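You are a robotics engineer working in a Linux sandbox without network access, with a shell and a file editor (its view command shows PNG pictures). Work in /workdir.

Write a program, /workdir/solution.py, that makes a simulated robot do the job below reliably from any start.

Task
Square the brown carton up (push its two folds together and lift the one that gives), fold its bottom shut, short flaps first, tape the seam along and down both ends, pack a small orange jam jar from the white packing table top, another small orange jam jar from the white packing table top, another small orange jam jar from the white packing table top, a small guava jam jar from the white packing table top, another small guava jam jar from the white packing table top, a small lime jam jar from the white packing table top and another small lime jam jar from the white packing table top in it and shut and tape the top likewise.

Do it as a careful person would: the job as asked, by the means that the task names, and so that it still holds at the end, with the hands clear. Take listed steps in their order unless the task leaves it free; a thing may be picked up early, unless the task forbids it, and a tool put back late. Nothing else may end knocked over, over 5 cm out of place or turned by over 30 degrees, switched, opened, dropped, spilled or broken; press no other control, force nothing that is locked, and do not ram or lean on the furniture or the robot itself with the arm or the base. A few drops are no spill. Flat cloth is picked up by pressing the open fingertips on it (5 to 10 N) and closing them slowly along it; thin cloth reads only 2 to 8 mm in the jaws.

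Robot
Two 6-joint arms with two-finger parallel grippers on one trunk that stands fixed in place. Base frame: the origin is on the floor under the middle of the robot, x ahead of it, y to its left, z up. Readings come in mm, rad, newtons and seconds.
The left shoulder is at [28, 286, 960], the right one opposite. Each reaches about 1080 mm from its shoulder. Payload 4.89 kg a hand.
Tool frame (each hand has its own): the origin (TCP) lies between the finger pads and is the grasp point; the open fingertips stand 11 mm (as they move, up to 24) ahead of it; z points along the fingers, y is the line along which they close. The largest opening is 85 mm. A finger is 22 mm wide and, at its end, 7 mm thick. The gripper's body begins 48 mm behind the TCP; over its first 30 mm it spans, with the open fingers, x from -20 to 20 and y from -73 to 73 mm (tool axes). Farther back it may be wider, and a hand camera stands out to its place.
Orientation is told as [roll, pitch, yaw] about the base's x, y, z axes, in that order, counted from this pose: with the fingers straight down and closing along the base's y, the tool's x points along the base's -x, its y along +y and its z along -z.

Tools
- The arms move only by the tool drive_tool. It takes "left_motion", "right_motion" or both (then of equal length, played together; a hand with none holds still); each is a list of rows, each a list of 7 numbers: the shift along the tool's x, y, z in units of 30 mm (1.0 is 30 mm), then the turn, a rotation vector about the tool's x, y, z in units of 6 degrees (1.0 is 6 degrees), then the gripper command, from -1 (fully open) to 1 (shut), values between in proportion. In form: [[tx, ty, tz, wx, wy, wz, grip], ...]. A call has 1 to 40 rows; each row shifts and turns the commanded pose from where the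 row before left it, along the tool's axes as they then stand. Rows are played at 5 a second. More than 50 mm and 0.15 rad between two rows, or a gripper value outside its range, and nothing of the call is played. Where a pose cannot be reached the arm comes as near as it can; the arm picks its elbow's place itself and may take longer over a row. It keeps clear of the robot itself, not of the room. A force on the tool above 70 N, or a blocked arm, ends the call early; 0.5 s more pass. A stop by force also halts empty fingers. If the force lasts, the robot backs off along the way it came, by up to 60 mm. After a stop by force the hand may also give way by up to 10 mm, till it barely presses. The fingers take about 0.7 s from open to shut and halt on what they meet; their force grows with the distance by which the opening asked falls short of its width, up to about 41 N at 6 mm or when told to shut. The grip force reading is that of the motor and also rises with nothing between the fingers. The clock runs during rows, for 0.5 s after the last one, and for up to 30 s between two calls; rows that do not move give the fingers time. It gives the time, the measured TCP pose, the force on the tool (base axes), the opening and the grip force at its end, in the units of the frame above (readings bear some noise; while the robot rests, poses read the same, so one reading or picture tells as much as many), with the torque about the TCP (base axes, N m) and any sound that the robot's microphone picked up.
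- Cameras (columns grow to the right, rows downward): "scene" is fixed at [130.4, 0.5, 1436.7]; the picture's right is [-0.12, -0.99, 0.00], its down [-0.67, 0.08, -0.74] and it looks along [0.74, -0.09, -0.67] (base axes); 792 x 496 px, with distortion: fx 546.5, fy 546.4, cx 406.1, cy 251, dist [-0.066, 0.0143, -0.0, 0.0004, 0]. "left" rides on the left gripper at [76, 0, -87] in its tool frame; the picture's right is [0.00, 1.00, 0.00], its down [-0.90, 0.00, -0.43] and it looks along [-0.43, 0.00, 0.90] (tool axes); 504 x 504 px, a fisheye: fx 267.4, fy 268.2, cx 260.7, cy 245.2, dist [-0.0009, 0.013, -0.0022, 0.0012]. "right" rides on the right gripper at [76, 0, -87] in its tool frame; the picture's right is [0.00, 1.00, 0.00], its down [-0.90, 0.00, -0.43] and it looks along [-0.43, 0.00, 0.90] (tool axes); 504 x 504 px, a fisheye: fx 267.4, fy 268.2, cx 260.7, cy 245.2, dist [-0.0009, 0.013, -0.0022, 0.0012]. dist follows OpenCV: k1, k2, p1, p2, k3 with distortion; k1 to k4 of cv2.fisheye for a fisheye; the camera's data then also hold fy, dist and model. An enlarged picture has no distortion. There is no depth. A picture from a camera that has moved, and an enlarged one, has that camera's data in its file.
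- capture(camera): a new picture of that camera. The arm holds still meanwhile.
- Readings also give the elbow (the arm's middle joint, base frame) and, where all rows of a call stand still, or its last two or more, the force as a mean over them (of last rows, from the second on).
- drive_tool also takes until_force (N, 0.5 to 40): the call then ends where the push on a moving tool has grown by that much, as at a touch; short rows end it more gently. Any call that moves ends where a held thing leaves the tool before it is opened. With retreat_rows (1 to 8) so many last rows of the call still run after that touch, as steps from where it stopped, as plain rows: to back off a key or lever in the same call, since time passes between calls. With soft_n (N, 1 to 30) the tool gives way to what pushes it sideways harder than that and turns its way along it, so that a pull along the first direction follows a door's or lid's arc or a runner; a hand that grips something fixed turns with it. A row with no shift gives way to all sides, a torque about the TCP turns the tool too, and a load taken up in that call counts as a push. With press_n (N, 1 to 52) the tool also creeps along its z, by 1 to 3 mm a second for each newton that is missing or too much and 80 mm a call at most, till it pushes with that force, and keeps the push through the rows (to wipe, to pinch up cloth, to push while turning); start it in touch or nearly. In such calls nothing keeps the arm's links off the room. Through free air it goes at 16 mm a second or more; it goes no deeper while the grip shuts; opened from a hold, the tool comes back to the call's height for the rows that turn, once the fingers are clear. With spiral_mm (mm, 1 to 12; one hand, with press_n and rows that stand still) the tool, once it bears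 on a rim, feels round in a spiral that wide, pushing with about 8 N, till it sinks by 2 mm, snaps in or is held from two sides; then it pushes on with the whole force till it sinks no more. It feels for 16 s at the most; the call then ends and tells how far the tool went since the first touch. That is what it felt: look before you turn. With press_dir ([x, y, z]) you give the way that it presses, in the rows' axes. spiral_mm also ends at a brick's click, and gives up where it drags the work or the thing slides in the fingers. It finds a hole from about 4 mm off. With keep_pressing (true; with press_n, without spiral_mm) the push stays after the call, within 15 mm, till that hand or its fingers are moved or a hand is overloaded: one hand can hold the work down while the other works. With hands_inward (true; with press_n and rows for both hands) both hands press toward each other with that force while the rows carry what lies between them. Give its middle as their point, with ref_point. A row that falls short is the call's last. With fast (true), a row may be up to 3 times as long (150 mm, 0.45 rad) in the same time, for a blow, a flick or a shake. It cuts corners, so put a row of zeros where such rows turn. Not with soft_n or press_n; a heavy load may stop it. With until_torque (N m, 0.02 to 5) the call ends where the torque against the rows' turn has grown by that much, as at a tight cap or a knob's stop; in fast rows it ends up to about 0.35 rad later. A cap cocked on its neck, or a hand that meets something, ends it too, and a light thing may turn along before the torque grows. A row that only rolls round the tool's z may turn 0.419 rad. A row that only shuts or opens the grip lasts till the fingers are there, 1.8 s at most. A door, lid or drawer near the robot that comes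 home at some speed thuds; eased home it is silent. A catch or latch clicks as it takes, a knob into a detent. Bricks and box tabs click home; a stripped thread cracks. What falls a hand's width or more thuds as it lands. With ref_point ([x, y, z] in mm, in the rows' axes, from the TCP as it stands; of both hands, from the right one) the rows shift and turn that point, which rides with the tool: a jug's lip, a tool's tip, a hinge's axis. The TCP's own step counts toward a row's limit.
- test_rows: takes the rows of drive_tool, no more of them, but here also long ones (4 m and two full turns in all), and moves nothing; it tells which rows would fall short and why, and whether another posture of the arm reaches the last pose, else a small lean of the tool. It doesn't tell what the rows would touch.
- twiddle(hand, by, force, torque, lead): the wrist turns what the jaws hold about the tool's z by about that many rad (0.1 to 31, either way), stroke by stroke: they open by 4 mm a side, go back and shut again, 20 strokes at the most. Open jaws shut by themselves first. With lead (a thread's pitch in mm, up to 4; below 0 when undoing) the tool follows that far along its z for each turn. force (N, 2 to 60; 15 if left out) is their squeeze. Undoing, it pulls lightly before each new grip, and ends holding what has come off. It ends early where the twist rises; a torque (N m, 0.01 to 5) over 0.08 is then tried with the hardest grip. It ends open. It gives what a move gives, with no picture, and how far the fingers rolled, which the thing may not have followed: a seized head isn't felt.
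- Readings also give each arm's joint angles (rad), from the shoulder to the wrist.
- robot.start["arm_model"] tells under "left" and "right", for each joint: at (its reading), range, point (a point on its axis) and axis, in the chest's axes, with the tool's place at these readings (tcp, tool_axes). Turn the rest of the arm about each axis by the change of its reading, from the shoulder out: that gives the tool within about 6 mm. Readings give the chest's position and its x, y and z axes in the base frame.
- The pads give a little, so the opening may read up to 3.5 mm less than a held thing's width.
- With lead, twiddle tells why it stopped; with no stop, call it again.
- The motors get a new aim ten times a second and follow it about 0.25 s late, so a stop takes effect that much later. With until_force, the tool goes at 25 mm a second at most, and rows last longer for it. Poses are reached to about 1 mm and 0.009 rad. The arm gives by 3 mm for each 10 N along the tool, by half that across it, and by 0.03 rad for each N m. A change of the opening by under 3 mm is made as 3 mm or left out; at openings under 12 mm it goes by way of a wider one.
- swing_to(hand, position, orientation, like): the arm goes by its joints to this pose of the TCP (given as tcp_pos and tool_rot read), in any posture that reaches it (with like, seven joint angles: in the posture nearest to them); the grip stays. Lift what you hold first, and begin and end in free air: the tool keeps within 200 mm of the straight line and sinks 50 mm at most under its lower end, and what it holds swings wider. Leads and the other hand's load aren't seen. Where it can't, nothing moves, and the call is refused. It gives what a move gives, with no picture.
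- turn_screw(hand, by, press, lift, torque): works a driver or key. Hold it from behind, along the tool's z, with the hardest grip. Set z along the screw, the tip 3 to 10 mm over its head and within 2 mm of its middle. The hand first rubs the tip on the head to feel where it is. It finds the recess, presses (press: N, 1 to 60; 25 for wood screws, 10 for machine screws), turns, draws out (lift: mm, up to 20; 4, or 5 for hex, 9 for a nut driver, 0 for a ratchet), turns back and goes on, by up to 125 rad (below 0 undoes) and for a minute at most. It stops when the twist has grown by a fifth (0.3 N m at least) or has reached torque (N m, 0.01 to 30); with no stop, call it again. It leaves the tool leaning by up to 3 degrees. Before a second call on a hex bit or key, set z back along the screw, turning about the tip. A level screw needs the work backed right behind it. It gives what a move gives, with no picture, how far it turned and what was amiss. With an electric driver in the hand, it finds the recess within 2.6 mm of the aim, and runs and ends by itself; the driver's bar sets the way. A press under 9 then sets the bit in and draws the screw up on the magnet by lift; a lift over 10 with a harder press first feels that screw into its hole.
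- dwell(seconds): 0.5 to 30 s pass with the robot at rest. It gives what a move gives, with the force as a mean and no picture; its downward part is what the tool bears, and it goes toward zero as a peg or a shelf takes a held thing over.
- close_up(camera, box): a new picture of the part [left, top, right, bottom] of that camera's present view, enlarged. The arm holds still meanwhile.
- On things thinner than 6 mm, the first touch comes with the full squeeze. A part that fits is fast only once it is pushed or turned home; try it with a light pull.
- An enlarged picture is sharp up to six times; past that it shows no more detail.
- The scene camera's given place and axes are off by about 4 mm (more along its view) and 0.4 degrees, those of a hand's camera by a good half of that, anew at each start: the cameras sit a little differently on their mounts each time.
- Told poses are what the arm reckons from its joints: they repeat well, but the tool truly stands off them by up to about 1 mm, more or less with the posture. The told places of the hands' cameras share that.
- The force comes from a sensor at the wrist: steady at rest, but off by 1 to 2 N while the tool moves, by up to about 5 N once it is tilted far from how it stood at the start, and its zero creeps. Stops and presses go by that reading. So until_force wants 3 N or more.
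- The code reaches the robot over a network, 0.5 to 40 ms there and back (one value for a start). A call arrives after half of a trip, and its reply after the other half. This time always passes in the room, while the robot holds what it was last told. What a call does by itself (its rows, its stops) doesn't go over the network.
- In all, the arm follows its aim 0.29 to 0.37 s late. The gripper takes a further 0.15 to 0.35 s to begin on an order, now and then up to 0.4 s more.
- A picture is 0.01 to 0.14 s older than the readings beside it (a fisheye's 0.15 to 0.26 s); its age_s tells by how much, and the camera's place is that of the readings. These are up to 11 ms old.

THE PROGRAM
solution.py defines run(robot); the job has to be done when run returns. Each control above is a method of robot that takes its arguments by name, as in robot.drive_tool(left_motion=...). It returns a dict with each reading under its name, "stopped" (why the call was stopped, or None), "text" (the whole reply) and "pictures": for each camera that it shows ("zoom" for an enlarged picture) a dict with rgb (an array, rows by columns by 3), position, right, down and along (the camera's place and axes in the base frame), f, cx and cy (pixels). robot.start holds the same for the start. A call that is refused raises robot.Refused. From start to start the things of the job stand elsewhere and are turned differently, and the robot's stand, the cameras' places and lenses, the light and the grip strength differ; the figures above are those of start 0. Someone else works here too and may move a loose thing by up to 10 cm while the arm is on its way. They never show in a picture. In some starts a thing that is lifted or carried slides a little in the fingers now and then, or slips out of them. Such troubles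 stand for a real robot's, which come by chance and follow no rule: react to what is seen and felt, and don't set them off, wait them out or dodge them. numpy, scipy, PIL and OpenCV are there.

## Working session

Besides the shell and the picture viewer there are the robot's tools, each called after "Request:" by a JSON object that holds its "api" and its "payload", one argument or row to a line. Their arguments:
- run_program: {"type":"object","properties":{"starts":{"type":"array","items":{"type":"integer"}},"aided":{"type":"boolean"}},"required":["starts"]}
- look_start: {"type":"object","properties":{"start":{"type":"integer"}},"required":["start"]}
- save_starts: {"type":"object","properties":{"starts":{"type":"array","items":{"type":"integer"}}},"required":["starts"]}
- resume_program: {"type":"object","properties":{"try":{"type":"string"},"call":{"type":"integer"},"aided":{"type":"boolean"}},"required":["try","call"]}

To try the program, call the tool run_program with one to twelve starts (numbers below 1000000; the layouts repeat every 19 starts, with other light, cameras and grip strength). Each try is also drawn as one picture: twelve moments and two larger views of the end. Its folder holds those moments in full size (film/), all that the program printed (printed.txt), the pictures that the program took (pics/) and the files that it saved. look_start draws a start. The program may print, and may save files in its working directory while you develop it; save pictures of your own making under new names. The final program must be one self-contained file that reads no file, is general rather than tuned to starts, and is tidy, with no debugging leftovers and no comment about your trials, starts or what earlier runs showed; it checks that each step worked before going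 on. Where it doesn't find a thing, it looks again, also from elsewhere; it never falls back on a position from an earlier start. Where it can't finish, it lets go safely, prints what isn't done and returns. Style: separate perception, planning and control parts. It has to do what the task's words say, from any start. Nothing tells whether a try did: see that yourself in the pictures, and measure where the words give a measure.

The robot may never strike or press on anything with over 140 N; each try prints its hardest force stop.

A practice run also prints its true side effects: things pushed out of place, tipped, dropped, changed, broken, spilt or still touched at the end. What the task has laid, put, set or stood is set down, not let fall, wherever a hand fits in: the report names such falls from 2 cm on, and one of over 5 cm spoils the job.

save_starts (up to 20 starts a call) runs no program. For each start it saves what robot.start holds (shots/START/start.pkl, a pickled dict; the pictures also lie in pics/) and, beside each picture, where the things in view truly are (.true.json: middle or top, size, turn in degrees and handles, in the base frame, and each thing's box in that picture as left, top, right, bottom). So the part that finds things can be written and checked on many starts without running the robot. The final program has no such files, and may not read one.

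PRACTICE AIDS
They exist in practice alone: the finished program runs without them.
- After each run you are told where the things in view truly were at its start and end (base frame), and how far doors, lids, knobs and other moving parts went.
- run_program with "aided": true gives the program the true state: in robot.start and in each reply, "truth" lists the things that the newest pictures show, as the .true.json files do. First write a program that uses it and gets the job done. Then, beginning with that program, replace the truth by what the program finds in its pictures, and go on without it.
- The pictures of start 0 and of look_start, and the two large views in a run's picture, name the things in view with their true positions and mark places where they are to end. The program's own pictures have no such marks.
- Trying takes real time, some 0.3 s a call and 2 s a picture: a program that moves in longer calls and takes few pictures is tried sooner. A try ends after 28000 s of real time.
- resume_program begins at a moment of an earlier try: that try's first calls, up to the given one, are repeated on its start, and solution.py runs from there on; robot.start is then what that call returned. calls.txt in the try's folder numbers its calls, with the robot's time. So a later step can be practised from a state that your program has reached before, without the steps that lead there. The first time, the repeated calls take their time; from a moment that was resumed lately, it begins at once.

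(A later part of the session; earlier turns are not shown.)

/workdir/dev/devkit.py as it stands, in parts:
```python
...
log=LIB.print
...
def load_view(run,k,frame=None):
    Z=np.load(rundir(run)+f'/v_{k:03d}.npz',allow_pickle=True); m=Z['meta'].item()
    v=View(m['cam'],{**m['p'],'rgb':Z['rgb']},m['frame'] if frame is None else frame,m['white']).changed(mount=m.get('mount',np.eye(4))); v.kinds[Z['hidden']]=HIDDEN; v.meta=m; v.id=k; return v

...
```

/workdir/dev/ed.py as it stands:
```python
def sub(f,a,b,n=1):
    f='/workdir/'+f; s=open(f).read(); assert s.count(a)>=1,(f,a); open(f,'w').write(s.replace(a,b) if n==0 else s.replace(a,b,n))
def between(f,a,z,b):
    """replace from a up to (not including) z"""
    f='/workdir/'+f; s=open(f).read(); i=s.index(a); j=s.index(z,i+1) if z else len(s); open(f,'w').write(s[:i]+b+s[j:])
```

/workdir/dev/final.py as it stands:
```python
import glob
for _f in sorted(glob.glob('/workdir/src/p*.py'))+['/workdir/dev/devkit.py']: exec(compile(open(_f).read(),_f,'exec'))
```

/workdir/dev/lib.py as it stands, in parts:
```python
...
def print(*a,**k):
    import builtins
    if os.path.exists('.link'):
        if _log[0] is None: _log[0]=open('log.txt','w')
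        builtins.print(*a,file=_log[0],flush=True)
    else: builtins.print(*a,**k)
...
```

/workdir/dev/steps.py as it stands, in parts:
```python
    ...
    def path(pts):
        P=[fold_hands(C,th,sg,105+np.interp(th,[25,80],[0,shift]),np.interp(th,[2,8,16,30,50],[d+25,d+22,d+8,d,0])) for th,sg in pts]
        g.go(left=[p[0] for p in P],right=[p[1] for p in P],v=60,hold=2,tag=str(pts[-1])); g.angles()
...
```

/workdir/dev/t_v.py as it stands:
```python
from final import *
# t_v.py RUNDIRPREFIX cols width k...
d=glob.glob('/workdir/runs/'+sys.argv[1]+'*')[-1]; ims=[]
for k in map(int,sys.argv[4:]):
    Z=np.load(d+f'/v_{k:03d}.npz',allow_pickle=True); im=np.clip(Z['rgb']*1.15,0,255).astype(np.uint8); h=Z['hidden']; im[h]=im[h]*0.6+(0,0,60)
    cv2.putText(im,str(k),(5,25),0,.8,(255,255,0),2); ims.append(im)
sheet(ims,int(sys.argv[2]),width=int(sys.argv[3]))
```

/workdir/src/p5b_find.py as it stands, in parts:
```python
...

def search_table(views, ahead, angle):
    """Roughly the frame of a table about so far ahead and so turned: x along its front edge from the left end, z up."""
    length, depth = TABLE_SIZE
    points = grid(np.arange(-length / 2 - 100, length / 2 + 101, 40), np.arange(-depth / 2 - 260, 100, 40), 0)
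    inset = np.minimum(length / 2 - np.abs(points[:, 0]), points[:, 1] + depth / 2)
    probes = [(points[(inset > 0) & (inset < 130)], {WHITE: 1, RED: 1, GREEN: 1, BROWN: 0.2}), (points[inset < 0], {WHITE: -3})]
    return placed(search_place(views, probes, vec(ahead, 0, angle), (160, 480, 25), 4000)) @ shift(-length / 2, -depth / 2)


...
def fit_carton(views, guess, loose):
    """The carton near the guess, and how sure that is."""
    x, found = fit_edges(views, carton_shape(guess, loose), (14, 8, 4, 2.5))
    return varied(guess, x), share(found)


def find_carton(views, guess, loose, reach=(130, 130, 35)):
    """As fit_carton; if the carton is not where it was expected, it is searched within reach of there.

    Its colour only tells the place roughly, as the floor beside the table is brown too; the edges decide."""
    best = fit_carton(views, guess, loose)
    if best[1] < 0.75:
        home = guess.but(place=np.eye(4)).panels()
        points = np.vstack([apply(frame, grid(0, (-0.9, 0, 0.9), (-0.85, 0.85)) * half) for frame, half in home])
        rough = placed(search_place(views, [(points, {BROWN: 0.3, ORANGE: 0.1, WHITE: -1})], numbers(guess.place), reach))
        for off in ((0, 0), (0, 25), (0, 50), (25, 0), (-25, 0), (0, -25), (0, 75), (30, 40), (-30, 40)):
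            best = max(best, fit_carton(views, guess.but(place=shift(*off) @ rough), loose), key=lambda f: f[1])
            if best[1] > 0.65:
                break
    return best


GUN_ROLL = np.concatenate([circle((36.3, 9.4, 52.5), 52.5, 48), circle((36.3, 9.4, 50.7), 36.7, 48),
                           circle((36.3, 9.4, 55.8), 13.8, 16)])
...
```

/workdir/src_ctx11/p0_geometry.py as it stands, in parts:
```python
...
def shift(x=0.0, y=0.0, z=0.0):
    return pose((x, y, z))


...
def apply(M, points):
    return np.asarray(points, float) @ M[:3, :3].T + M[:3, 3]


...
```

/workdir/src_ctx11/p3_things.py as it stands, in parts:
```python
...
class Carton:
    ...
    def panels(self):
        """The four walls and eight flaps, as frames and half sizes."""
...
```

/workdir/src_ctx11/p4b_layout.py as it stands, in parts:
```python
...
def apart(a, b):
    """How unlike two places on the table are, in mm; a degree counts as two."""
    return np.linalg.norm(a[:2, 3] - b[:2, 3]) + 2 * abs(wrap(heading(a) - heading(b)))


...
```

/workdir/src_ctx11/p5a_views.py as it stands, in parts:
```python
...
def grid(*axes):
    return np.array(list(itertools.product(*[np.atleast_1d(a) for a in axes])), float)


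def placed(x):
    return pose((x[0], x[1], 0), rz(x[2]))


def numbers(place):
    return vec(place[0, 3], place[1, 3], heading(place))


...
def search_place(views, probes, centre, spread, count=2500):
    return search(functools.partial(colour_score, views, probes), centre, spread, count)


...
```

```bash
cd /workdir && cat src/p4_plans.py
```

```text
# ----------------------------------------------------------------------------
# Planning: the motions of each step, each in several variants
# ----------------------------------------------------------------------------

def raised(poses, height):
    return {h: shift(z=height) @ M for h, M in poses.items()}


def together(waypoints):
    return {h: [w[h] for w in waypoints] for h in waypoints[0]}


def slide_plans(flat, goal):
    """Both hands press on the flat carton and slide it; flat lies under its lower long wall."""
    for y, right, spins in itertools.product((0, -30, 35, 75), (170, 120), ((0, 0), (0, 180), (180, 180))):
        def at(frame, z):
            return {h: frame @ pose((x, y, z + top + tip_length(60)), DOWN @ rz(spin))
                    for h, x, top, spin in zip(HANDS, (-55, right), (9, 12), spins)}

        plan = Plan(dict.fromkeys(HANDS, 60), ('table', 'carton')).add('start', at(flat, 90))
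        plan.add('lower', at(flat, 8)).add('press', at(flat, -3), speed=25, rest=1)
        plan.add('slide', at(goal, -3), speed=60, spin=15)
        yield plan.add('leave', at(goal, 70))


OVERBEND, STANDING_CORNER = 141.0, 89.0
FOLD_FINGERS = np.array([(x, y, 45) for x in (-LONG / 2 - 27, LONG / 2 + WIDE + 27) for y in (-32, -16, 0, 16, 32)])


def square_shift(corner):
    """How far the carton is slid to the right while it opens, so that the left hand has room."""
    return np.interp(corner, [25, 80], [0, 115])


def fold_tips(flat, corner, slope, push, spins):
    """Fingertip edges on both folds, with the carton's corner at this angle and its lower wall at this slope."""
    along, normal = vec(cos(corner - slope), 0, sin(corner - slope)), vec(-sin(corner - slope), 0, cos(corner - slope))
    foot = vec(LONG / 2 + square_shift(corner), 0, CARD + np.interp(slope, [0, 10], [0, 3]))
    lean = np.interp(corner, [35, 95], [0, 30])
    left = foot + LONG * vec(-cos(slope), 0, sin(slope)) + CARD * normal + lean / 3 * along
    left[2] = max(left[2] - np.interp(corner, [35, 60], [5.5, 0]), 1.5 + 2 * FINGER * sin(lean))
    right = foot + WIDE * along - CARD * normal
    right[2] = max(1.5, right[2] - np.interp(corner, [15, 60], [6, 16]))
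    right[0] += 16 * np.tan(np.radians(max(corner - slope - 90, 0))) - push
    return {'left': flat @ pose(left, ry(-lean)) @ pose((-FINGER, 0, tip_length(30)), DOWN @ rz(spins[0])),
            'right': flat @ pose(right) @ pose((FINGER, 0, tip_length(30)), DOWN @ rz(spins[1]))}


def square_plan(place, corner, spins, slack=0.0):
    """Push the folds together, lift the right one, and bend on past square so that the carton stays open."""
    def at(corner, slope=0):
        push = np.interp(corner, [2, 8, 16, 30, 50], [slack + 25, slack + 22, slack + 8, slack, 0])
        return fold_tips(flat, corner, slope, push, spins)

    def moved(poses, left, right):
        return {h: pose(flat[:3, :3] @ d) @ poses[h] for h, d in zip(HANDS, (left, right))}

    first = 2 if corner < 12 else corner
    flat = place @ shift(-square_shift(first))
    on = fold_tips(flat, first, 0, 0, spins)
    beside = moved(on, (-5, 0, 0), (5, 0, 0))
    slopes = np.linspace(0, OVERBEND - 95, 8)
    plan = Plan(dict.fromkeys(HANDS, 30), ('table', 'carton'), spins=spins, on=on['right'], end=flat @ shift(square_shift(90)))
    plan.add('start', raised(beside, 80)).add('lower', raised(beside, 60)).add('lower', raised(beside, 3), guard=8)
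    plan.add('beside', beside, speed=25).add('beside', {'left': on['left']}, speed=25)
    if first == 2:
        plan.add('touch', {'right': fold_tips(flat, 2, 0, 18, spins)['right']}, speed=12, until_force=6)
        plan.add('push', {'right': at(2)['right']}, speed=25)
        plan.add('push', together([at(c) for c in (5, 8, 12, 16)]), speed=60, rest=2)
    plan.add('open', together([at(c) for c in range(20, 96, 5) if c > first]), speed=60, rest=1)
    plan.add('bend', together([at(95 + s, s) for s in slopes[1:]]), speed=60, rest=8)
    plan.add('bend', together([at(95 + s, s) for s in slopes[-2::-1]]), speed=60)
    clear = moved(at(95), (-20, 0, 10), (40, 0, 0))
    plan.add('leave', clear, speed=40)
    return plan.add('leave', moved(clear, (-25, 0, 60), (0, 0, 50)))


def square_plans(place, corner=2):
    return (square_plan(place, corner, (0, s)) for s in (0, 180))


def stand_way(lying, place):
    """The poses that the carton's middle passes as it is stood on its top flaps."""
    way = [blend(lying, place @ pose((0, 0, FLAP_END), rx(-90)), s) for s in np.linspace(0, 1, 10)]
    for M in way:
        M[2, 3] = np.abs(M[2, :3]) @ (OUTSIDE[0], FLAP_END, OUTSIDE[1]) + 10
    return way


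def stand_plans(lying, place, corner=85.0):
    """The left hand pinches the left bottom flap and stands the carton on its top flaps."""
    way = stand_way(lying, place)
    way = [M @ pose((-FLAPS['near'][1], 0, 0), ry(90 - c)) for M, c in zip(way, np.linspace(corner, STANDING_CORNER, len(way)))]
    for pitch, side in itertools.product((55, 40, 28), (-1, 1)):
        grip = aim_tool((0, -92, -15), (0, sin(pitch), -cos(pitch)), (0, -side, 0))
        first, last = shift(z=lying[2, 3] - way[0][2, 3]) @ way[0] @ grip, shift(z=-10) @ way[-1] @ grip
        plan = Plan({'left': 50}, ('carton',)).add('start', {'left': first @ shift(z=-120)})
        plan.add('reach', {'left': first @ shift(z=-60)}).add('reach', {'left': first}, guard=8)
        plan.add('turn', {'left': [M @ grip for M in way]}, speed=100, spin=35)
        plan.add('set', {'left': last}, speed=20, until_force=6)
        yield plan.add('leave', {'left': last @ shift(z=-80)})


def flap_tip(frame, angle, radius, lean, clear=0.0, side=0.0, gap=0.0, spin=0, pad=False):
    """Tool pose that holds a flap at this angle from outside; frame is its hinge and the hand leans outward.

    The push comes from the edge of the fingertips or, with pad, from the pad of the outer finger."""
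    half = 3.5 if pad else FINGER
    along, normal = vec(sin(angle), 0, cos(angle)), vec(-cos(angle), 0, sin(angle))
    across, finger = vec(cos(lean), 0, sin(lean)), vec(-sin(lean), 0, cos(lean))
    if angle + lean >= 0:
        tip = radius * along + (CARD / 2 + clear + half * abs(normal @ across)) * normal
    else:
        tip = 72 * along - (72 - radius) * finger - (CARD / 2 + clear + half) * across
    tip = tip + (0, side, 0) + (gap / 2 + half) * pad * across
    return frame @ pose(tip, ry(-lean)) @ pose((0, 0, tip_length(gap)), DOWN @ rz(spin))


def sweep(opened, last):
    """The angles that a flap passes from where it stands."""
    first = -opened - 12 if opened else 0
    return np.linspace(first, last, int((last - first) / 10) + 2)


def short_flap_plans(top, opened):
    """Both hands fold the short flaps; the right one, wide open, then holds them both down."""
    for right_lean, (turned, left_lean), (mine, other, side, spin) in itertools.product(
            (25, 5), ((0, 15), (180, 15), (0, 0), (180, 0)), (('near', 'far', -20, -90), ('far', 'near', 20, 90))):
        def right(angle, lean=None, clear=0):
            lean = np.interp(angle, [10, 60], [right_lean, 25]) if lean is None else lean
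            radius = np.interp(angle, [50, 90], [55, 60.5])
            return flap_tip(hinge(top, mine), angle, radius, lean, clear, side, 85, spin, pad=True)

        def left(angle, clear=0):
            radius, lean = np.interp(angle, [40, 90], [53, 47]), np.interp(angle, [0, 90], [left_lean, 40])
            return flap_tip(hinge(top, other), angle, radius, lean, clear, spin=turned)

        angles = sweep(opened, 100)
        clear = 8 if opened else 22
        outside = {'left': left(angles[0], clear), 'right': right(angles[0], clear=clear)}
        plan = Plan({'left': 0, 'right': 85}, ('carton', 'hand'))
        plan.add('start', {h: M @ shift(z=-65) for h, M in outside.items()}).add('lower', outside, guard=8)
        plan.add('fold', {'left': [left(a) for a in angles], 'right': [right(a) for a in angles]}, speed=50, rest=1)
        plan.add('bridge', {'right': [right(97, a) for a in (15, 7, 0)] + [shift(z=-8) @ right(97, 0)]}, speed=50, rest=1)
        plan.add('leave', {'left': [left(70), left(70) @ shift(z=-70)]}, speed=120)
        yield plan.add('release', {'right': shift(z=90) @ right(97, 0)}, speed=120)


def long_flap_plan(hand, top, opened, radii, leans, **tool):
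    angles = sweep(opened, 90)

    def at(angle, clear=0):
        radius = np.interp(angle, [-20, 0, 30, 90], [55 if opened else radii[0], *radii])
        return flap_tip(hinge(top, hand), angle, radius, np.interp(angle, [0, 90], leans), clear, **tool)

    outside = at(angles[0], 8 if opened else 22)
    plan = Plan({hand: tool.get('gap', 0)}, ('carton', 'hand')).add('start', {hand: outside @ shift(z=-65)})
    plan.add('lower', {hand: outside}, guard=8)
    return plan.add('fold', {hand: [at(a) for a in angles]}, speed=40, rest=1), at(90)


def left_flap_plans(top, opened):
    """The left hand folds the left long flap, from its middle, and stays on it until it is relieved."""
    for leans in ((20, 45), (12, 41), (5, 37)):
        plan, shut = long_flap_plan('left', top, opened, (67, 59, 42), leans)
        plan.add('press', {'left': shift(z=-8) @ shut}, speed=30, rest=1)
        yield plan.add('leave', {'left': [shift(z=10) @ shut, shift(z=20) @ shut @ shift(z=-70)]}, speed=100)


def two_tips(top, first, second, lean):
    """Tool pose with the fingertips' lower corners at two points, leaning to the right of their line."""
    first, second = vec(*first), vec(*second)
    along = unit(second - first)
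    aside = unit(np.cross(along, UP))
    up = np.cross(aside, along)
    z, x = -(cos(lean) * up + sin(lean) * aside), cos(lean) * aside - sin(lean) * up
    gap = np.linalg.norm(second - first) - 7
    return top @ aim_tool((first + second) / 2 - FINGER * x - tip_length(gap) * z, z, x)


def right_flap_plans(top, opened):
    """The right hand folds the right long flap and holds both long flaps, with a fingertip on each.

    Once the tape has joined them, it goes aside to the right flap's edge, out of the gun's way."""
    surface = LID - HINGE
    for leans, aside in (((15, 45), 50), ((5, 25), 40), ((-8, 10), 33)):
        def across(first, second, y=14, away=0, x=42):
            return {'right': two_tips(top, (x, y - away, surface + first), (x + 50, -14 - away, surface + second), 45)}

        def edge(z, away=0):
            return {'right': two_tips(top, (-28, -56 - away, surface + z), (28, -56 - away, surface + z), aside)}

        plan, shut = long_flap_plan('right', top, opened, (67, 62, 57), leans, side=-50, gap=50)
        plan.add('hold', together([across(7, 0, -12, x=25), across(7, 0), across(-5, -5)]), speed=40, spin=20, rest=2)
        plan.add('aside', across(6, 6), speed=40).add('aside', together([across(10, 10, away=65), edge(12, 8)]), speed=100)
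        plan.add('aside', together([edge(4), edge(-5)]), speed=30, rest=1)
        yield plan.add('leave', {'right': [edge(12)['right'], edge(20)['right'] @ shift(z=-70)]}, speed=80)


def seam_point(s):
    """The roller's middle and the carton's normal, s mm along the seam from the near wall's upper edge."""
    edge, rim = vec(-LONG / 2 - CARD, -CARD / 2), vec(-LONG / 2, LID - HINGE)
    marks = np.cumsum([ROLLER_RADIUS * np.radians(25), np.linalg.norm(rim - edge), ROLLER_RADIUS * np.radians(65)])
    angle = np.interp(s, [0, *marks], [0, 25, 25, 90])
    normal = vec(-cos(angle), sin(angle))
    point = edge + (rim - edge) * np.interp(s, marks[:2], [0, 1]) + (max(s - marks[2], 0), min(s, 0))
    return point + ROLLER_RADIUS * normal, normal


SEAM_TOP = 27.1                       # where the flat part of the seam begins


def roller_give(tilt, normal):
    """How far the roller yields for each newton that pushes it along normal; most of it is a turn of the wrist."""
    soft, normal = vec(cos(tilt + 10), sin(tilt + 10)), vec(*normal)
    return 0.3 * normal + 1.6 * soft * (soft @ normal)


def gun_pose(top, grip, centre, tilt, normal=(0, 0), push=0.0):
    """Tool pose that pushes the roller at centre (x, z) against normal; the gun's nose leads by tilt."""
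    x, z = vec(*centre) - push * roller_give(tilt, normal)
    R = ry(-tilt) @ np.c_[[0, 0, -1], [-1, 0, 0], [0, 1, 0]]
    return top @ pose(vec(x, 0, z) - R @ GUN_ROLLER, R) @ grip


ROLLER_PUSHES = {'on': (0, (-1, 0), 5.0), 'top': (-33, (0, 1), 7.0), 'round': (-48, (1, 0), 5.5)}   # tilt, normal, newtons
CUT_TILTS = (-44, -40, -36, -32)


def tape_plan(top, grip):
    """The left hand rolls the tape up the near wall, along the seam and down the far wall, and cuts it."""
    first, flat, last = (push for _, _, push in ROLLER_PUSHES.values())

    def along(s, push=None):
        centre, normal = seam_point(s)
        push = np.interp(s, [10, 28], [first, flat]) if push is None else push
        return gun_pose(top, grip, centre, np.interp(s, [-25, 10, 40, 150, 240], [0, -25, -35, -35, -42]), normal, push)

    def wall(z, push=last, tilt=-48):
        return gun_pose(top, grip, (LONG / 2 + CARD + ROLLER_RADIUS, z), tilt, (1, 0), push)

    plan = Plan({'left': 22}, ('carton', 'hand'), {'left': carried(grip, GUN_PARTS)})
    plan.add('start', {'left': pose(top[:3, :3] @ (15, 45, 75)) @ along(-33, -6)})
    plan.add('back', {'left': pose(top[:3, :3] @ (-8, 0, 55)) @ along(-33, -6)}, speed=100, rest=2)
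    plan.add('near', {'left': along(-33, -6)}, rest=2).add('on', {'left': along(-33)}, speed=20, rest=2)
    plan.add('up', {'left': [along(s) for s in (-26, -20, -14, -8, *np.arange(-4, 29, 2.5))]}, speed=35, spin=15)
    plan.add('top', {'left': along(34)}, speed=20, spin=15, rest=2).add('join', {'left': along(48)}, speed=20, rest=1)
    plan.add('along', {'left': [along(s) for s in np.linspace(60, SEAM_TOP + LONG, 8)]}, speed=40, spin=15, rest=1)
    plan.add('over', {'left': [gun_pose(top, grip, c, -42) for c in ((123, 24), (132, 12))] + [wall(-8, -5, -44)]}, speed=40, rest=2)
    plan.add('round', {'left': wall(-8)}, speed=20, rest=2).add('down', {'left': wall(-52)}, speed=22, rest=1)
    for tilt in CUT_TILTS:
        plan.add(f'cut {tilt}', {'left': wall(-52, tilt=tilt)}, speed=40, spin=15, rest=1)
    away = pose(top[:3, :3] @ (22, 0, 0)) @ wall(-52, tilt=-38)
    return plan.add('leave', {'left': away}, speed=30).add('leave', {'left': shift(z=90) @ away}, speed=100)


def drooped(grip, angle):
    """The grip on the gun after its nose has sunk in the jaws."""
    return pose(grip[:3, 3], ry(-angle) @ grip[:3, :3])


def tape_plans(top, grip):
    """The strip as it is laid with this grip, and as it is if the gun sinks in the jaws."""
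    return [tape_plan(top, drooped(grip, angle)) for angle in (0, 7)]


def gun_plan(gun, grip):
    """Straight down onto the gun's handle, and up with it; the same way puts it back."""
    at = gun @ grip
    plan = Plan({'left': 55}, ('gun',), grip=grip).add('start', {'left': at @ shift(z=-90)})
    plan.add('reach', {'left': at @ shift(z=-50)}).add('reach', {'left': at}, until_force=8)
    return plan.add('lift', {'left': shift(z=110) @ at}, speed=100)


class Carry:
    """One lift of the carton whose bottom is shut; start and goal lie on the table under its middle.

    It is tipped from one pitch to another: 0 is bottom up, a quarter turn either way is on end, a half turn is upright."""

    def __init__(self, start, goal, pitches):
        self.start, self.goal, self.pitches = start, goal, pitches

    def middle(self, s, clear=0.0):
        """The frame of the carton's middle, not tipped, and its pitch, at this share of the way."""
        pitch = np.interp(s, [0, 1], self.pitches)
        return blend(self.start, self.goal, s) @ shift(z=clear - (BOX_OUTLINE @ ry(pitch)[2]).min()), pitch

    def swept(self):
        middles = [self.middle(s, 12) for s in np.linspace(0.1, 1, 7)]
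        return np.vstack([apply(M @ turn(ry(pitch)), BOX_OUTLINE) for M, pitch in middles])

    def plans(self, hand):
        """One hand's part: the carton is held by its long walls, between the fingertips of both hands."""
        normal = vec(0, 1 if hand == 'left' else -1, 0)
        first, last, way = self.middle(0), self.middle(1), [self.middle(s, 12) for s in np.linspace(0, 1, 10)]
        for (lean, spin), offset in itertools.product(((50, 0), (35, 180), (65, 0), (50, 180), (65, 180), (80, 0)),
                                                      (0, -15, 15, -30, 30, -45, 45)):
            z, x = -(sin(lean) * normal + cos(lean) * UP), sin(lean) * UP - cos(lean) * normal
            tool = aim_tool(OUTSIDE[1] * normal - FINGER * x - tip_length(50) * z, z, x) @ turn(rz(spin))

            def at(middle, push, clear=0):
                frame, pitch = middle
                return {hand: frame @ pose(clear * UP - push * normal, ry(offset + pitch - np.mean(self.pitches))) @ tool}

            plan = Plan({hand: 50}, ('carton',)).add('start', at(first, -45, 50))
            plan.add('reach', at(first, -14), speed=120).add('squeeze', at(first, 2), speed=20, rest=2)
            plan.add('carry', together([at(middle, 2) for middle in way]), speed=80, spin=25)
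            plan.add('set', at(last, 2), speed=20, rest=1).add('leave', at(last, -20), speed=40)
            yield plan.add('leave', at(last, -45, 50))


SPREAD, SPREAD_REST = 100.0, 52.0     # how far the top flaps are bent outward, and about where they then stay
SPREAD_PAIRS = (('near', 'far'), ('left', 'right'))


def spread_plans(top, pair):
    """Both hands bend two facing flaps outward, so that the hand has room inside the carton."""
    for flaps, leans, spins in itertools.product((pair, pair[::-1]), ((20, 20), (5, 25), (25, 5)),
                                                 itertools.product((0, 180), repeat=2)):
        def at(angle, clear=0):
            tips = {}
            for h, flap, lean, spin in zip(HANDS, flaps, leans, spins):
                along, normal = vec(-sin(angle), 0, cos(angle)), vec(cos(angle), 0, sin(angle))
                corner = 42 * along + (CARD / 2 + clear) * normal
                tips[h] = hinge(top, flap) @ pose(corner, ry(-lean)) @ pose((FINGER, 0, tip_length(0)), DOWN @ rz(spin))
            return tips

        plan = Plan(dict.fromkeys(HANDS, 0), ('carton',)).add('start', raised(at(0, 22), 55)).add('lower', at(0, 22), guard=8)
        plan.add('bend', together([at(a) for a in np.linspace(0, SPREAD, 10)]), speed=50, rest=8)
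        yield plan.add('leave', together([at(70), at(45), raised(at(35), 55)]), speed=80)


JAR_GRIP = JAR_HEIGHT + 4             # height of the grasp point over a jar's foot
JAR_UPRIGHT = pose((0, 0, JAR_GRIP), DOWN)
JAR_LEANS = (0, 15, -15, 30, -30, 45, -45)
RIGHTING, RELAYING = (45, 55, 35), (90, 70, 110, 130)     # leans on a lying jar: it can then be stood up, or only laid elsewhere


def pick_plan(foot, grip, backward=False):
    """The right hand takes the jar whose foot has this frame, and lifts it straight up or backward, from under a flap."""
    at = foot @ grip
    plan = Plan({'right': 64}, ('table',), {'right': jar_parts(grip)} if backward else {}, grip=grip, backward=backward)
    plan.add('start', {'right': at @ shift(z=-70)})
    plan.add('reach', {'right': at @ shift(z=-32)}, speed=100).add('reach', {'right': at}, until_force=10)
    way = [shift(z=12) @ at, shift(z=25) @ at @ shift(z=-85)] if backward else [shift(z=75) @ at]
    return plan.add('lift', {'right': way}, speed=100)


def pick_plans(place, leans, first=0, backward=False):
    """Take a standing jar by its lid and shoulder; the hand leans about its closing line, which is turned from first."""
    for lean, angle in itertools.product(leans, sorted(range(-180, 180, 15), key=abs)):
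        depth = np.interp(abs(lean), [0, 40], [0, 16])
        yield pick_plan(shift(*place), pose((0, 0, JAR_GRIP - depth), rz(first + angle) @ ry(lean) @ DOWN), backward)


def lying_pick_plans(foot, leans):
    """Take a lying jar by its sides; the hand leans so far from the jar's axis, beyond its lid."""
    for lean, spin in itertools.product(leans, (0, 180)):
        yield pick_plan(foot, pose((-6, 0, 28), ry(-lean) @ DOWN @ rz(spin)))


def jar_parts(grip):
    return carried(grip, [((0, 0, 21), (0, 0, 31), 24)])


def put_plans(feet, grip, height, touch):
    """Lower the held jar from this height until its foot has one of these frames."""
    for foot in feet:
        at = foot @ grip
        plan = Plan({'right': 49}, touch, {'right': jar_parts(grip)}, at=at, foot=foot).add('start', {'right': shift(z=height) @ at})
        plan.add('lower', {'right': shift(z=min(height, 90)) @ at}, speed=100)
        plan.add('set', {'right': shift(z=-8) @ at}, until_force=4)
        yield plan.add('leave', {'right': [at @ shift(z=-30), shift(z=height - 30) @ at @ shift(z=-30)]}, speed=100)


def pack_plans(top, slot, grip=JAR_UPRIGHT):
    """Lower an upright jar into its place in the open carton."""
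    x, y, angle = slot
    floor = -2 * HINGE + CARD / 2 - CARD * (abs(x) < LONG / 2 - 70)
    inward = -np.sign(y if angle == 0 else x) or 1
    first = -90 * inward if angle == 0 else 90 + 90 * inward
    return put_plans([top @ pose((x, y, floor), rz(a)) for a in (first, first + 180)], grip, 165, ('carton', 'table'))


def look_plans(hand, target, source, now, distance):
    """Poses from which the hand's camera sees target, about from the direction of source; the nearest to now first."""
    toward = np.degrees(np.arctan2(source[1] - target[1], source[0] - target[0])) + (-15 if hand == 'left' else 15)
    found = []
    for rise, aside, roll, farther in itertools.product((60, 72, 50, 85), (0, 25, -25, 50, -50), range(0, 360, 45), (0, 70)):
        back = rz(toward + aside) @ vec(cos(rise), 0, sin(rise))
        tool = aim_tool(target + (distance + farther) * back, -back, UP) @ pose(R=rz(roll)) @ shift(*-CAMERA_AT)
        turned = np.degrees(np.linalg.norm(rotvec(now[:3, :3].T @ tool[:3, :3])))
        found.append((abs(rise - 60) + abs(aside) / 2 + farther / 4 + turned / 5, tool))
    return [Plan({hand: 85}).add('start', {hand: tool}) for _, tool in sorted(found, key=lambda f: f[0])]


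def feel_plans(hand, spots):
    """Touch the table lightly with the fingertips, at one of these spots."""
    for spot, spin in itertools.product(spots, range(0, 360, 45)):
        tip = pose(spot + tip_length(30) * UP, rz(spin) @ DOWN)
        plan = Plan({hand: 30}, ('table',)).add('start', {hand: shift(z=90) @ tip})
        plan.add('lower', {hand: shift(z=25) @ tip}, speed=100)
        plan.add('touch', {hand: shift(z=-25) @ tip}, speed=15, until_force=4)
        yield plan.add('leave', {hand: shift(z=90) @ tip}, speed=100)
```

```bash
cd /workdir && export OMP_NUM_THREADS=1 OPENBLAS_NUM_THREADS=1 && grep -E 'jars v|loose' runs/054_start35/log.txt | sed -n 1,40p | cut -c1-150; rm -f view/m.png; python dev/t_v.py 054_start35 3 480 83 92 93 94 95 96
```

```text
   jars v4 0->7 seen o0 o0 g0 o0 g2 l1 l2
   jars v6 0->7 seen o0 o1 o0 g1 g0 l1 l1
   jars v8 0->7 seen o0 o1 o0 g1 g1 l1 l1
   jars v8 0->7 seen o1 o1 o0 g1 g1 l0 l1
   jars v8 0->7 seen o1 o1 o0 g1 g1 l0 l0
   jars v31 7->7 seen o1
   jars v32 7->7 seen o2 o1
   jars v38 7->7 seen o2 o2 g2
   jars v50 7->7 seen o1 o1
   jars v79 7->7 seen o1 o2
   loose v83 (array([678.3,  71. ,   0. ]), array([0., 0., 1.]))
   jars v84 7->6 seen g0 o1 o0
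   jars v85 6->5 seen o1 o0 g0 l0 l0
   jars v86 5->6 seen o1 o1 g0 g1 l0
   jars v87 5->5 seen g1 l1
   jars v90 5->4 seen o0 g1
   jars v91 3->3 seen g1 l0
   jars v94 3->5 seen o9 g1 g1 l1 l0
   jars v95 5->4 seen g0 l0 l0
   jars v96 4->5 seen o9 g1 g1 l1 l1
   jars v97 5->4 seen g0 l1
   jars v98 4->4 seen g0 g1 l1 l1
   jars v99 4->4 seen g0 g1 l0
   jars v100 4->4 seen g1 l1 g1 l1
   jars v101 4->4 seen 
   jars v102 4->5 seen o9 g0 g2 l1 l2
   jars v103 5->5 seen o8 g1 g1 l0 l1
   jars v104 5->5 seen g0 g1 l0 l0
   jars v105 5->5 seen g1 l0 g1 l0
   jars v106 5->4 seen 
   jars v107 4->5 seen o9 g0 g1 l1 l2
   jars v110 5->4 seen g0 l0
   jars v111 4->5 seen o9 g0 g1 l1 l1
   jars v112 5->4 seen g0 l0
   jars v113 4->4 seen g0 g1 l0 l1
   jars v114 4->4 seen g0 g1 l0
   jars v115 4->4 seen g1 l1 g1 l1
   jars v116 4->4 seen 
   jars v117 4->5 seen o10 g0 g2 l2 l2
   jars v118 5->4 seen g0 l0
```

View /workdir/view/m.png

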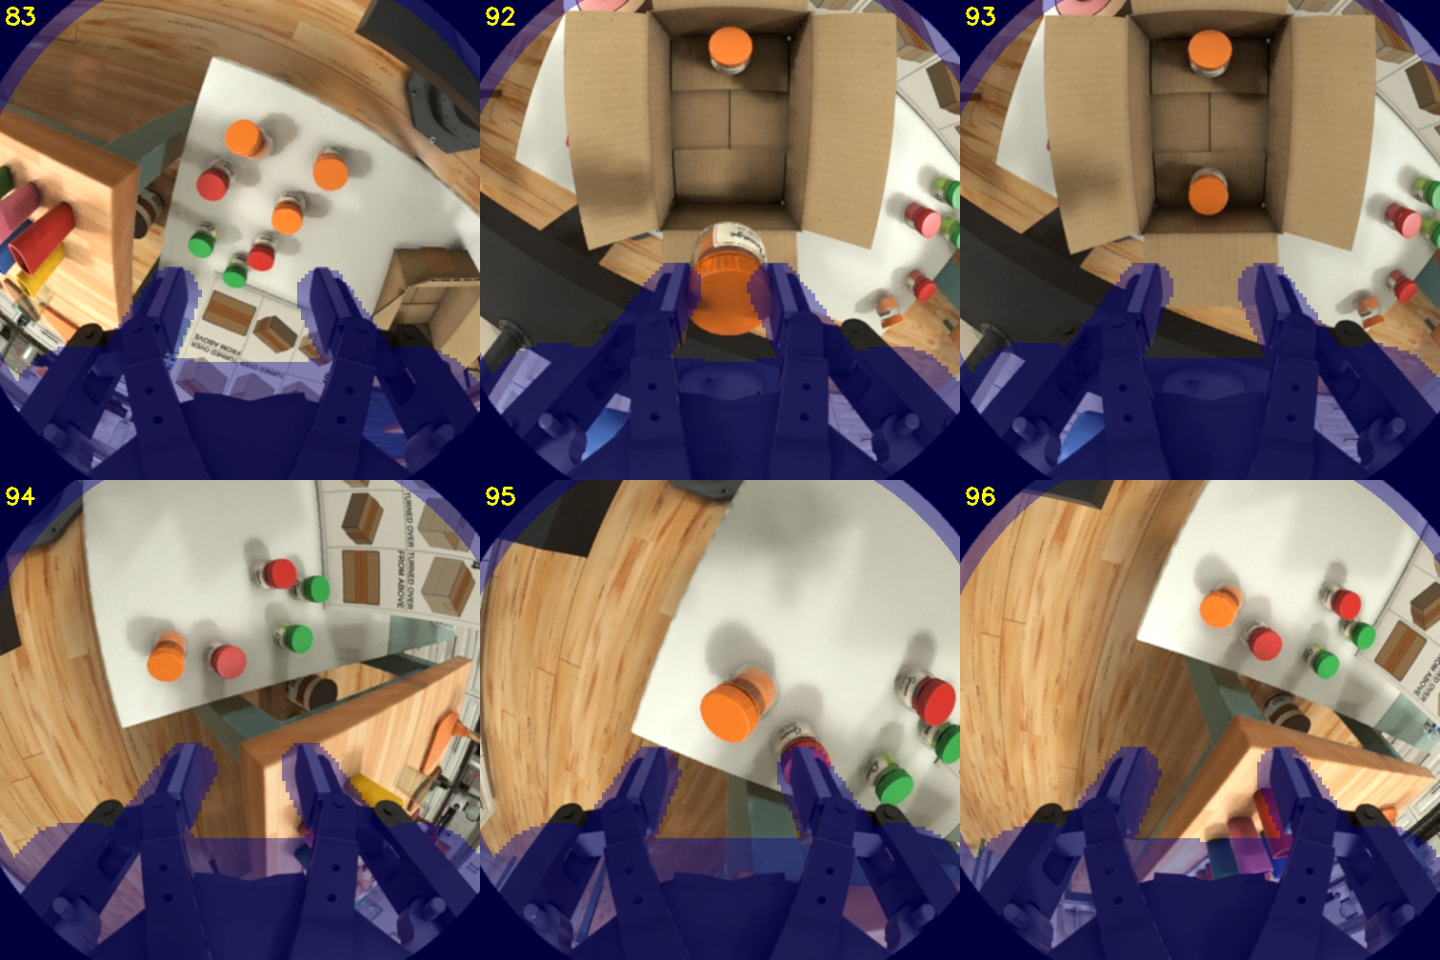

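```bash
cd /workdir && export OMP_NUM_THREADS=1 OPENBLAS_NUM_THREADS=1 && cat > /tmp/a.py <<'E'
import sys; sys.path.insert(0,'/workdir/dev')
from final import *
v=load_view('054_start35',95)
print([ (t['name'],t['centre'],t.get('tilt')) for t in v.meta['truth'] if 'orange' in t['name']])
E
python /tmp/a.py
python - <<'E'
import re,glob,numpy as np
R=[]
for f in glob.glob('/workdir/runs/05[0-4]_*/log.txt'):
    step=''
    for l in open(f):
        if l.startswith('=='): step=l.split()[1]
        m=re.match(r'\s+carton v(\d+) q([\d.]+).*max ([\d.]+)',l)
        if m: R.append((float(m[2]),float(m[3]),f.split('/')[-2],m[1],step))
ok=[r for r in R if r[1]<12 or r[4]=='4']
print(len(R),np.percentile([r[0] for r in ok],[0,1,5,10,25,50]))
print(sorted(ok)[:22])
print(sorted([r for r in R if r not in ok],reverse=True)[:8])
E
```

```text
[('small orange jam jar', [337.0, -605.0, 772.0], 34), ('small orange jam jar', [512.0, -180.0, 773.0], 0), ('small orange jam jar', [380.0, -252.0, 773.0], 0)]
360 [0.59   0.7208 0.76   0.787  0.83   0.87  ]
[(0.59, 7.7, '051_start7', '18', '1'), (0.63, 3.9, '052_start0', '18', '1'), (0.69, 1.1, '054_start28', '36', '3'), (0.71, 3.7, '050_start5', '48', '4'), (0.75, 1.2, '050_start5', '27', '3'), (0.75, 1.7, '051_start16', '18', '1'), (0.75, 1.8, '052_start0', '81', '8'), (0.75, 1.9, '051_start18', '27', '2'), (0.75, 2.3, '052_start13', '60', '6'), (0.75, 2.4, '052_start8', '27', '3'), (0.75, 3.1, '050_start11', '51', '4'), (0.75, 3.8, '052_start0', '13', '1'), (0.75, 3.9, '052_start0', '23', '1'), (0.76, 1.3, '051_start18', '21', '2'), (0.76, 1.3, '051_start18', '24', '2'), (0.76, 1.6, '051_start16', '13', '1'), (0.76, 2.2, '051_start18', '18', '1'), (0.76, 2.2, '052_start8', '70', '8'), (0.76, 2.4, '052_start0', '121', '13'), (0.76, 2.6, '050_start11',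 '125', '13'), (0.76, 2.6, '052_start0', '32', '3'), (0.76, 3.2, '051_start4', '48', '5')]
[(0.97, 72.5, '051_start13', '18', '1'), (0.95, 72.6, '050_start13', '19', '1'), (0.95, 71.2, '052_start1', '18', '1'), (0.93, 72.6, '050_start16', '18', '1'), (0.92, 65.9, '051_start4', '13', '1'), (0.89, 71.9, '054_start35', '18', '1'), (0.89, 12.2, '054_start41', '36', '3'), (0.82, 29.6, '052_start18', '13', '1')]
```

```bash
cd /workdir && export OMP_NUM_THREADS=1 OPENBLAS_NUM_THREADS=1 && cp -r src src_ctx12 && cat > /tmp/e.py <<'E'
import sys; sys.path.insert(0,'/workdir/dev')
from ed import *
between('src/p5b_find.py','def find_carton(','GUN_ROLL =','''def search_carton(views, guess, reach):
    """Roughly the carton's place, from its colour; it may be well off, as the floor beside the table is brown too."""
    home = guess.but(place=np.eye(4)).panels()
    points = np.vstack([apply(frame, grid(0, (-0.9, 0, 0.9), (-0.85, 0.85)) * half) for frame, half in home])
    return placed(search_place(views, [(points, {BROWN: 0.3, ORANGE: 0.1, WHITE: -1})], numbers(guess.place), reach))


def find_carton(views, guesses, loose, reach=(130, 130, 35)):
    """The carton that is most like one of the guesses, and how sure that is; if need be, it is searched within reach."""
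    def better(best, starts):
        return max([best, *(fit_carton(views, start, loose) for start in starts)], key=lambda f: f[1])

    best = better((guesses[0], 0.0), guesses)
    if best[1] < PLAIN:
        centres = [guess.but(place=search_carton(views, guess, reach)) for guess in guesses] + list(guesses)
        for off in ((0, 0), (0, 25), (25, 0), (-25, 0), (0, -25), (0, 50), (30, 40), (-30, 40), (0, 75)):
            if best[1] < PLAIN:
                best = better(best, [centre.but(place=shift(*off) @ centre.place) for centre in centres])
    if min(apart(best[0].place, guess.place) for guess in guesses) > 20:
        best = fit_carton(views, best[0], loose)
    return best


''')
sub('src/p5b_find.py','''def search_table(views''','''SURE, PLAIN = 0.5, 0.72               # the share of a thing's edges that has to show, and that leaves no doubt


def search_table(views''')
E
python /tmp/e.py; cat dev/ed.py; grep -n 'SURE' src/*.py dev/devkit.py dev/dry.py dev/t_survey.py | cut -c1-140; grep -n 'find_carton\|see_carton' dev/*.py | cut -c1-120
```

```text
def sub(f,a,b,n=1):
    f='/workdir/'+f; s=open(f).read(); assert s.count(a)>=1,(f,a); open(f,'w').write(s.replace(a,b) if n==0 else s.replace(a,b,n))
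def between(f,a,z,b):
    """replace from a up to (not including) z"""
    f='/workdir/'+f; s=open(f).read(); i=s.index(a); j=s.index(z,i+1) if z else len(s); open(f,'w').write(s[:i]+b+s[j:])
src/p5b_find.py:7:SURE, PLAIN = 0.5, 0.72               # the share of a thing's edges that has to show, and that leaves no doubt
src/p5c_scene.py:19:    SURE = 0.5
src/p5c_scene.py:61:        if sure >= self.SURE:
src/p5c_scene.py:63:        return sure >= self.SURE
src/p5c_scene.py:75:        doubts = [name for name, sure in dict(table=table, leaflet=drawn, carton=flat, gun=red).items() if sure < self.S
src/p5c_scene.py:88:        if sure >= self.SURE:
src/p5c_scene.py:90:        return sure >= self.SURE
src/p5c_scene.py:94:        if sure >= self.SURE:
src/p5c_scene.py:96:        return sure >= self.SURE
src/p5c_scene.py:100:        return sure >= self.SURE and apart(carton.place, self.carton.place) < 10
src/p7_job.py:262:        if sure >= self.scene.SURE:
src/p7_job.py:264:        return sure >= self.scene.SURE
src/p7_job.py:430:        if sure >= self.scene.SURE and grip[2, 2] > -cos(10):
src/p7_job.py:433:        if sure >= self.scene.SURE:
dev/devkit.py:93:        if sure>=s.SURE: s.update(carton=c)
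dev/devkit.py:96:        return sure>=s.SURE
dev/devkit.py:111:        if sure>=s.SURE: s.reframe(f,views)
dev/devkit.py:112:        return sure>=s.SURE
dev/devkit.py:91:    def see_carton(s,views,guesses,loose):
dev/devkit.py:92:        F=[find_carton(views,g,loose) for g in guesses]; k=int(np.argmax([f[1] for f in F])); c,sure=F[
dev/dry.py:31:    def see_carton(s,views,guesses,loose):
dev/t_cart.py:5:    c,q=find_carton(V,Carton(**e),loose); print(run,k,round(q,2),numbers(c.place),round(c.corner,1),vec(
dev/t_mount.py:6:    c,q=find_carton(V,Carton(**e),loose)
dev/t_start.py:21:    c,q=find_carton(VV,Carton(pose((300,180,0)),None,2),(1.5,1,1,1,1),(150,130,45)); o+=f' carton{err(
dev/t_tape.py:4:  d,k=a.split(':'); k=int(k); V=[load_view(d,k-1),load_view(d,k)]; e,loose,ids,T=pickle.load(open(rundir
dev/t_tape2.py:3:  d,k=a.split(':'); k=int(k); e,loose,ids,T=pickle.load(open(rundir(d)+f'/c_{k:03d}.pkl','rb')); V=[loa
```

```bash
cd /workdir && cat src/p5a_views.py | sed -n 120,265p; cat src/head.txt
```

```text
    c, s, total = cos(places[:, 2:]), sin(places[:, 2:]), 0
    for points, marks in probes:
        x, y, z = points.T
        moved = np.stack([places[:, :1] + c * x - s * y, places[:, 1:2] + s * x + c * y, z + 0 * c], -1)
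        table = np.array([marks.get(kind, 0.0) for kind in range(PLAIN + 1)])
        kinds = np.array([view.kind(view.project(moved)) for view in views])
        total = total + (table[kinds].sum(0) / np.maximum((kinds != HIDDEN).sum(0), 1)).mean(1)
    return total


def search(score, centre, spread, count):
    """The place round centre with the highest score: a random search that closes in on its best finds."""
    chance, spread = np.random.default_rng(0), vec(*spread)
    places = centre + spread * chance.uniform(-1, 1, (count, 3))
    for scale in (0.15, 0.08, 0.04, 0.02, 0):
        off = (np.abs(places - centre) / spread).max(1)
        best = places[np.argsort(0.02 * off + (off > 1.2) - score(places))[:40]]
        places = np.vstack([best, np.repeat(best, 15, 0) + scale * spread * chance.normal(size=(600, 3))])
    return best[0]


def search_place(views, probes, centre, spread, count=2500):
    return search(functools.partial(colour_score, views, probes), centre, spread, count)


def line(a, b, step=10.0, margin=4.0):
    """A straight edge as short pieces, each a pair of points."""
    a, b = np.asarray(a, float), np.asarray(b, float)
    length = np.linalg.norm(b - a)
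    at = np.linspace(margin, length - margin, max(2, int(round(length / step))))[:, None, None] + [[-0.5], [0.5]]
    return a + at * (b - a) / length


def circle(centre, radius, count=36):
    angles = np.linspace(0, 360, count, endpoint=False)[:, None] + [-1, 1]
    return vec(*centre) + radius * np.stack([cos(angles), sin(angles), 0 * angles], -1)


def box_edges(half, step=16.0):
    """The edges of a box round the origin, but for very short ones."""
    corners = grid(*[(-h, h) for h in half])
    return np.concatenate([line(a, b, step) for a, b in itertools.combinations(corners, 2)
                           if (a != b).sum() == 1 and np.linalg.norm(a - b) > step])


def covered(boxes, eye, points, length=np.inf):
    """Whether the rays from eye through these points meet a box (a frame and half sizes) within length times that way."""
    met = np.zeros(points.shape[:-1], bool)
    for frame, half in boxes:
        start = apply(inv(frame), eye)
        way = apply(inv(frame), points) - start + 1e-9
        low, high = (-np.array(half) - start) / way, (np.array(half) - start) / way
        met |= np.minimum(low, high).max(-1).clip(0) < np.maximum(low, high).min(-1).clip(None, length)
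    return met


def on_outline(boxes, pieces, eye):
    """Which pieces of the boxes' edges lie on their common outline, seen from eye."""
    middle = pieces.mean(1)
    aside = unit(np.cross(middle - eye, pieces[:, 1] - pieces[:, 0]) + 1e-9)
    far, near, next_, beyond = covered(boxes, eye, middle + vec(-6, -0.7, 0.7, 6)[:, None, None] * aside)
    return (near & ~next_ & ~beyond) | (next_ & ~near & ~far)


def find_edges(view, pieces, reach):
    """The strongest colour step across each piece, within reach pixels: its place, normal and strength."""
    ends = view.project(pieces)
    middle, along = ends.mean(1), unit(ends[:, 1] - ends[:, 0] + 1e-9)
    normal = along[:, ::-1] * (1, -1)
    offsets = np.arange(-reach - 1, reach + 1.01, 0.5)
    across = middle[:, None] + offsets[:, None] * normal[:, None]
    colours = view.colours(across[:, :, None] + np.arange(-2, 3)[:, None] * along[:, None, None]).mean(2)
    step = (colours[:, 4:] - colours[:, :-4]) / (colours.mean(1, keepdims=True) + 12)
    grey = step.mean(-1)
    strength = np.hypot(grey, 2 * np.linalg.norm(step - grey[..., None], axis=-1))
    peaks = np.where((strength[:, 1:-1] >= strength[:, 2:]) & (strength[:, 1:-1] >= strength[:, :-2]), strength[:, 1:-1], 0)
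    best = 1 + np.argmax(np.sqrt(peaks) * np.exp(-0.5 * (offsets[3:-3] / reach) ** 2), 1)
    low, peak, high = (strength[np.arange(len(best)), best + k] for k in (-1, 0, 1))
    found = offsets[best + 2] + np.clip(0.25 * (low - high) / np.minimum(low - 2 * peak + high, -1e-6), -0.25, 0.25)
    in_view = (view.kind(across[:, ::2]) != HIDDEN).all(1)
    return middle + found[:, None] * normal, normal, np.where(in_view, peak * peaks.any(1), -1)


@dataclasses.dataclass
class Shape:
    """Edges that depend on some numbers x, which lie within about spread of start.

    pieces(x) gives the edges; shown(x, eye) tells which of their pieces show from there."""

    start: np.ndarray
    spread: np.ndarray
    pieces: object
    shown: object = lambda x, eye: True


def nudge(x):
    """A small motion, from three lengths and three angles."""
    return pose(x[:3], Rotation.from_rotvec(np.radians(x[3:])).as_matrix())


def fit_edges(views, shape, reaches, moved=lambda view, x: view):
    """Fit a shape's numbers so that its edges lie on those of the pictures; moved lets them shift the cameras too.

    Returns the numbers and, for each picture and piece, 1 if it was found, 0 if not and nan if it is not in view."""
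    start, spread = np.array(shape.start, float), np.array(shape.spread, float)
    x = start.copy()
    for reach in reaches:
        pieces = shape.pieces(x)
        pixels, normal, strength = map(np.array, zip(*[find_edges(moved(view, x), pieces, reach) for view in views]))
        shown = np.array([shape.shown(x, view.place) & (s >= 0) for view, s in zip(views, strength)])
        weight = shown * np.clip((strength - 0.03) / 0.1, 0, 1)

        def misses(x):
            middles = shape.pieces(x).mean(1)
            return (([moved(view, x).project(middles) for view in views] - pixels) * normal).sum(-1)

        miss = misses(x)
        slope = np.stack([(misses(x + 0.01 * d) - miss).ravel() * 100 for d in np.diag(spread)], 1)
        for scale in (reach / 2, reach / 4, reach / 6):
            w = (weight / (1 + (miss / max(scale, 0.6)) ** 2) ** 2).ravel()
            x -= spread * np.linalg.solve(slope.T * w @ slope + np.eye(len(x)), slope.T * w @ miss.ravel() + (x - start) / spread)
            miss = misses(x)
    return x, np.where(shown, (np.abs(miss) < 1.5) & (weight > 0.1), np.nan)


def fit_mounts(views, shapes):
    """How each camera sits off its told place, so that all pictures agree on where these shapes are."""
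    cameras, cuts = sorted({view.camera for view in views}), np.cumsum([len(shape.start) for shape in shapes])

    def parts(x):
        return zip(shapes, np.split(x, cuts))

    def mount(camera, x):
        return nudge(x[cuts[-1]:].reshape(-1, 6)[cameras.index(camera)])

    whole = Shape(np.concatenate([shape.start for shape in shapes] + [np.zeros(6 * len(cameras))]),
                  np.concatenate([shape.spread for shape in shapes] + [(2, 2, 4, 0.25, 0.25, 0.25)] * len(cameras)),
                  lambda x: np.concatenate([shape.pieces(part) for shape, part in parts(x)]),
                  lambda x, eye: np.concatenate([shape.shown(part, eye) for shape, part in parts(x)]))
    x, _ = fit_edges(views, whole, (8, 5, 3, 2), lambda view, x: view.changed(mount=mount(view.camera, x)))
    return {camera: mount(camera, x) for camera in cameras}


def share(found, least=10):
    """The share of the pieces in view that were found; 0 if there are too few to tell."""
    return float(np.nansum(found) / max(np.isfinite(found).sum(), 2 * least))
"""Square a flat carton up, fold and tape its bottom, pack seven jam jars in it, and fold and tape its top.

The parts, in order: geometry and models; planning (room, motions, layout); perception; control; the job.
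Nothing is taken for granted about where things are: the table is found first, and its frame is the work frame.
"""
```

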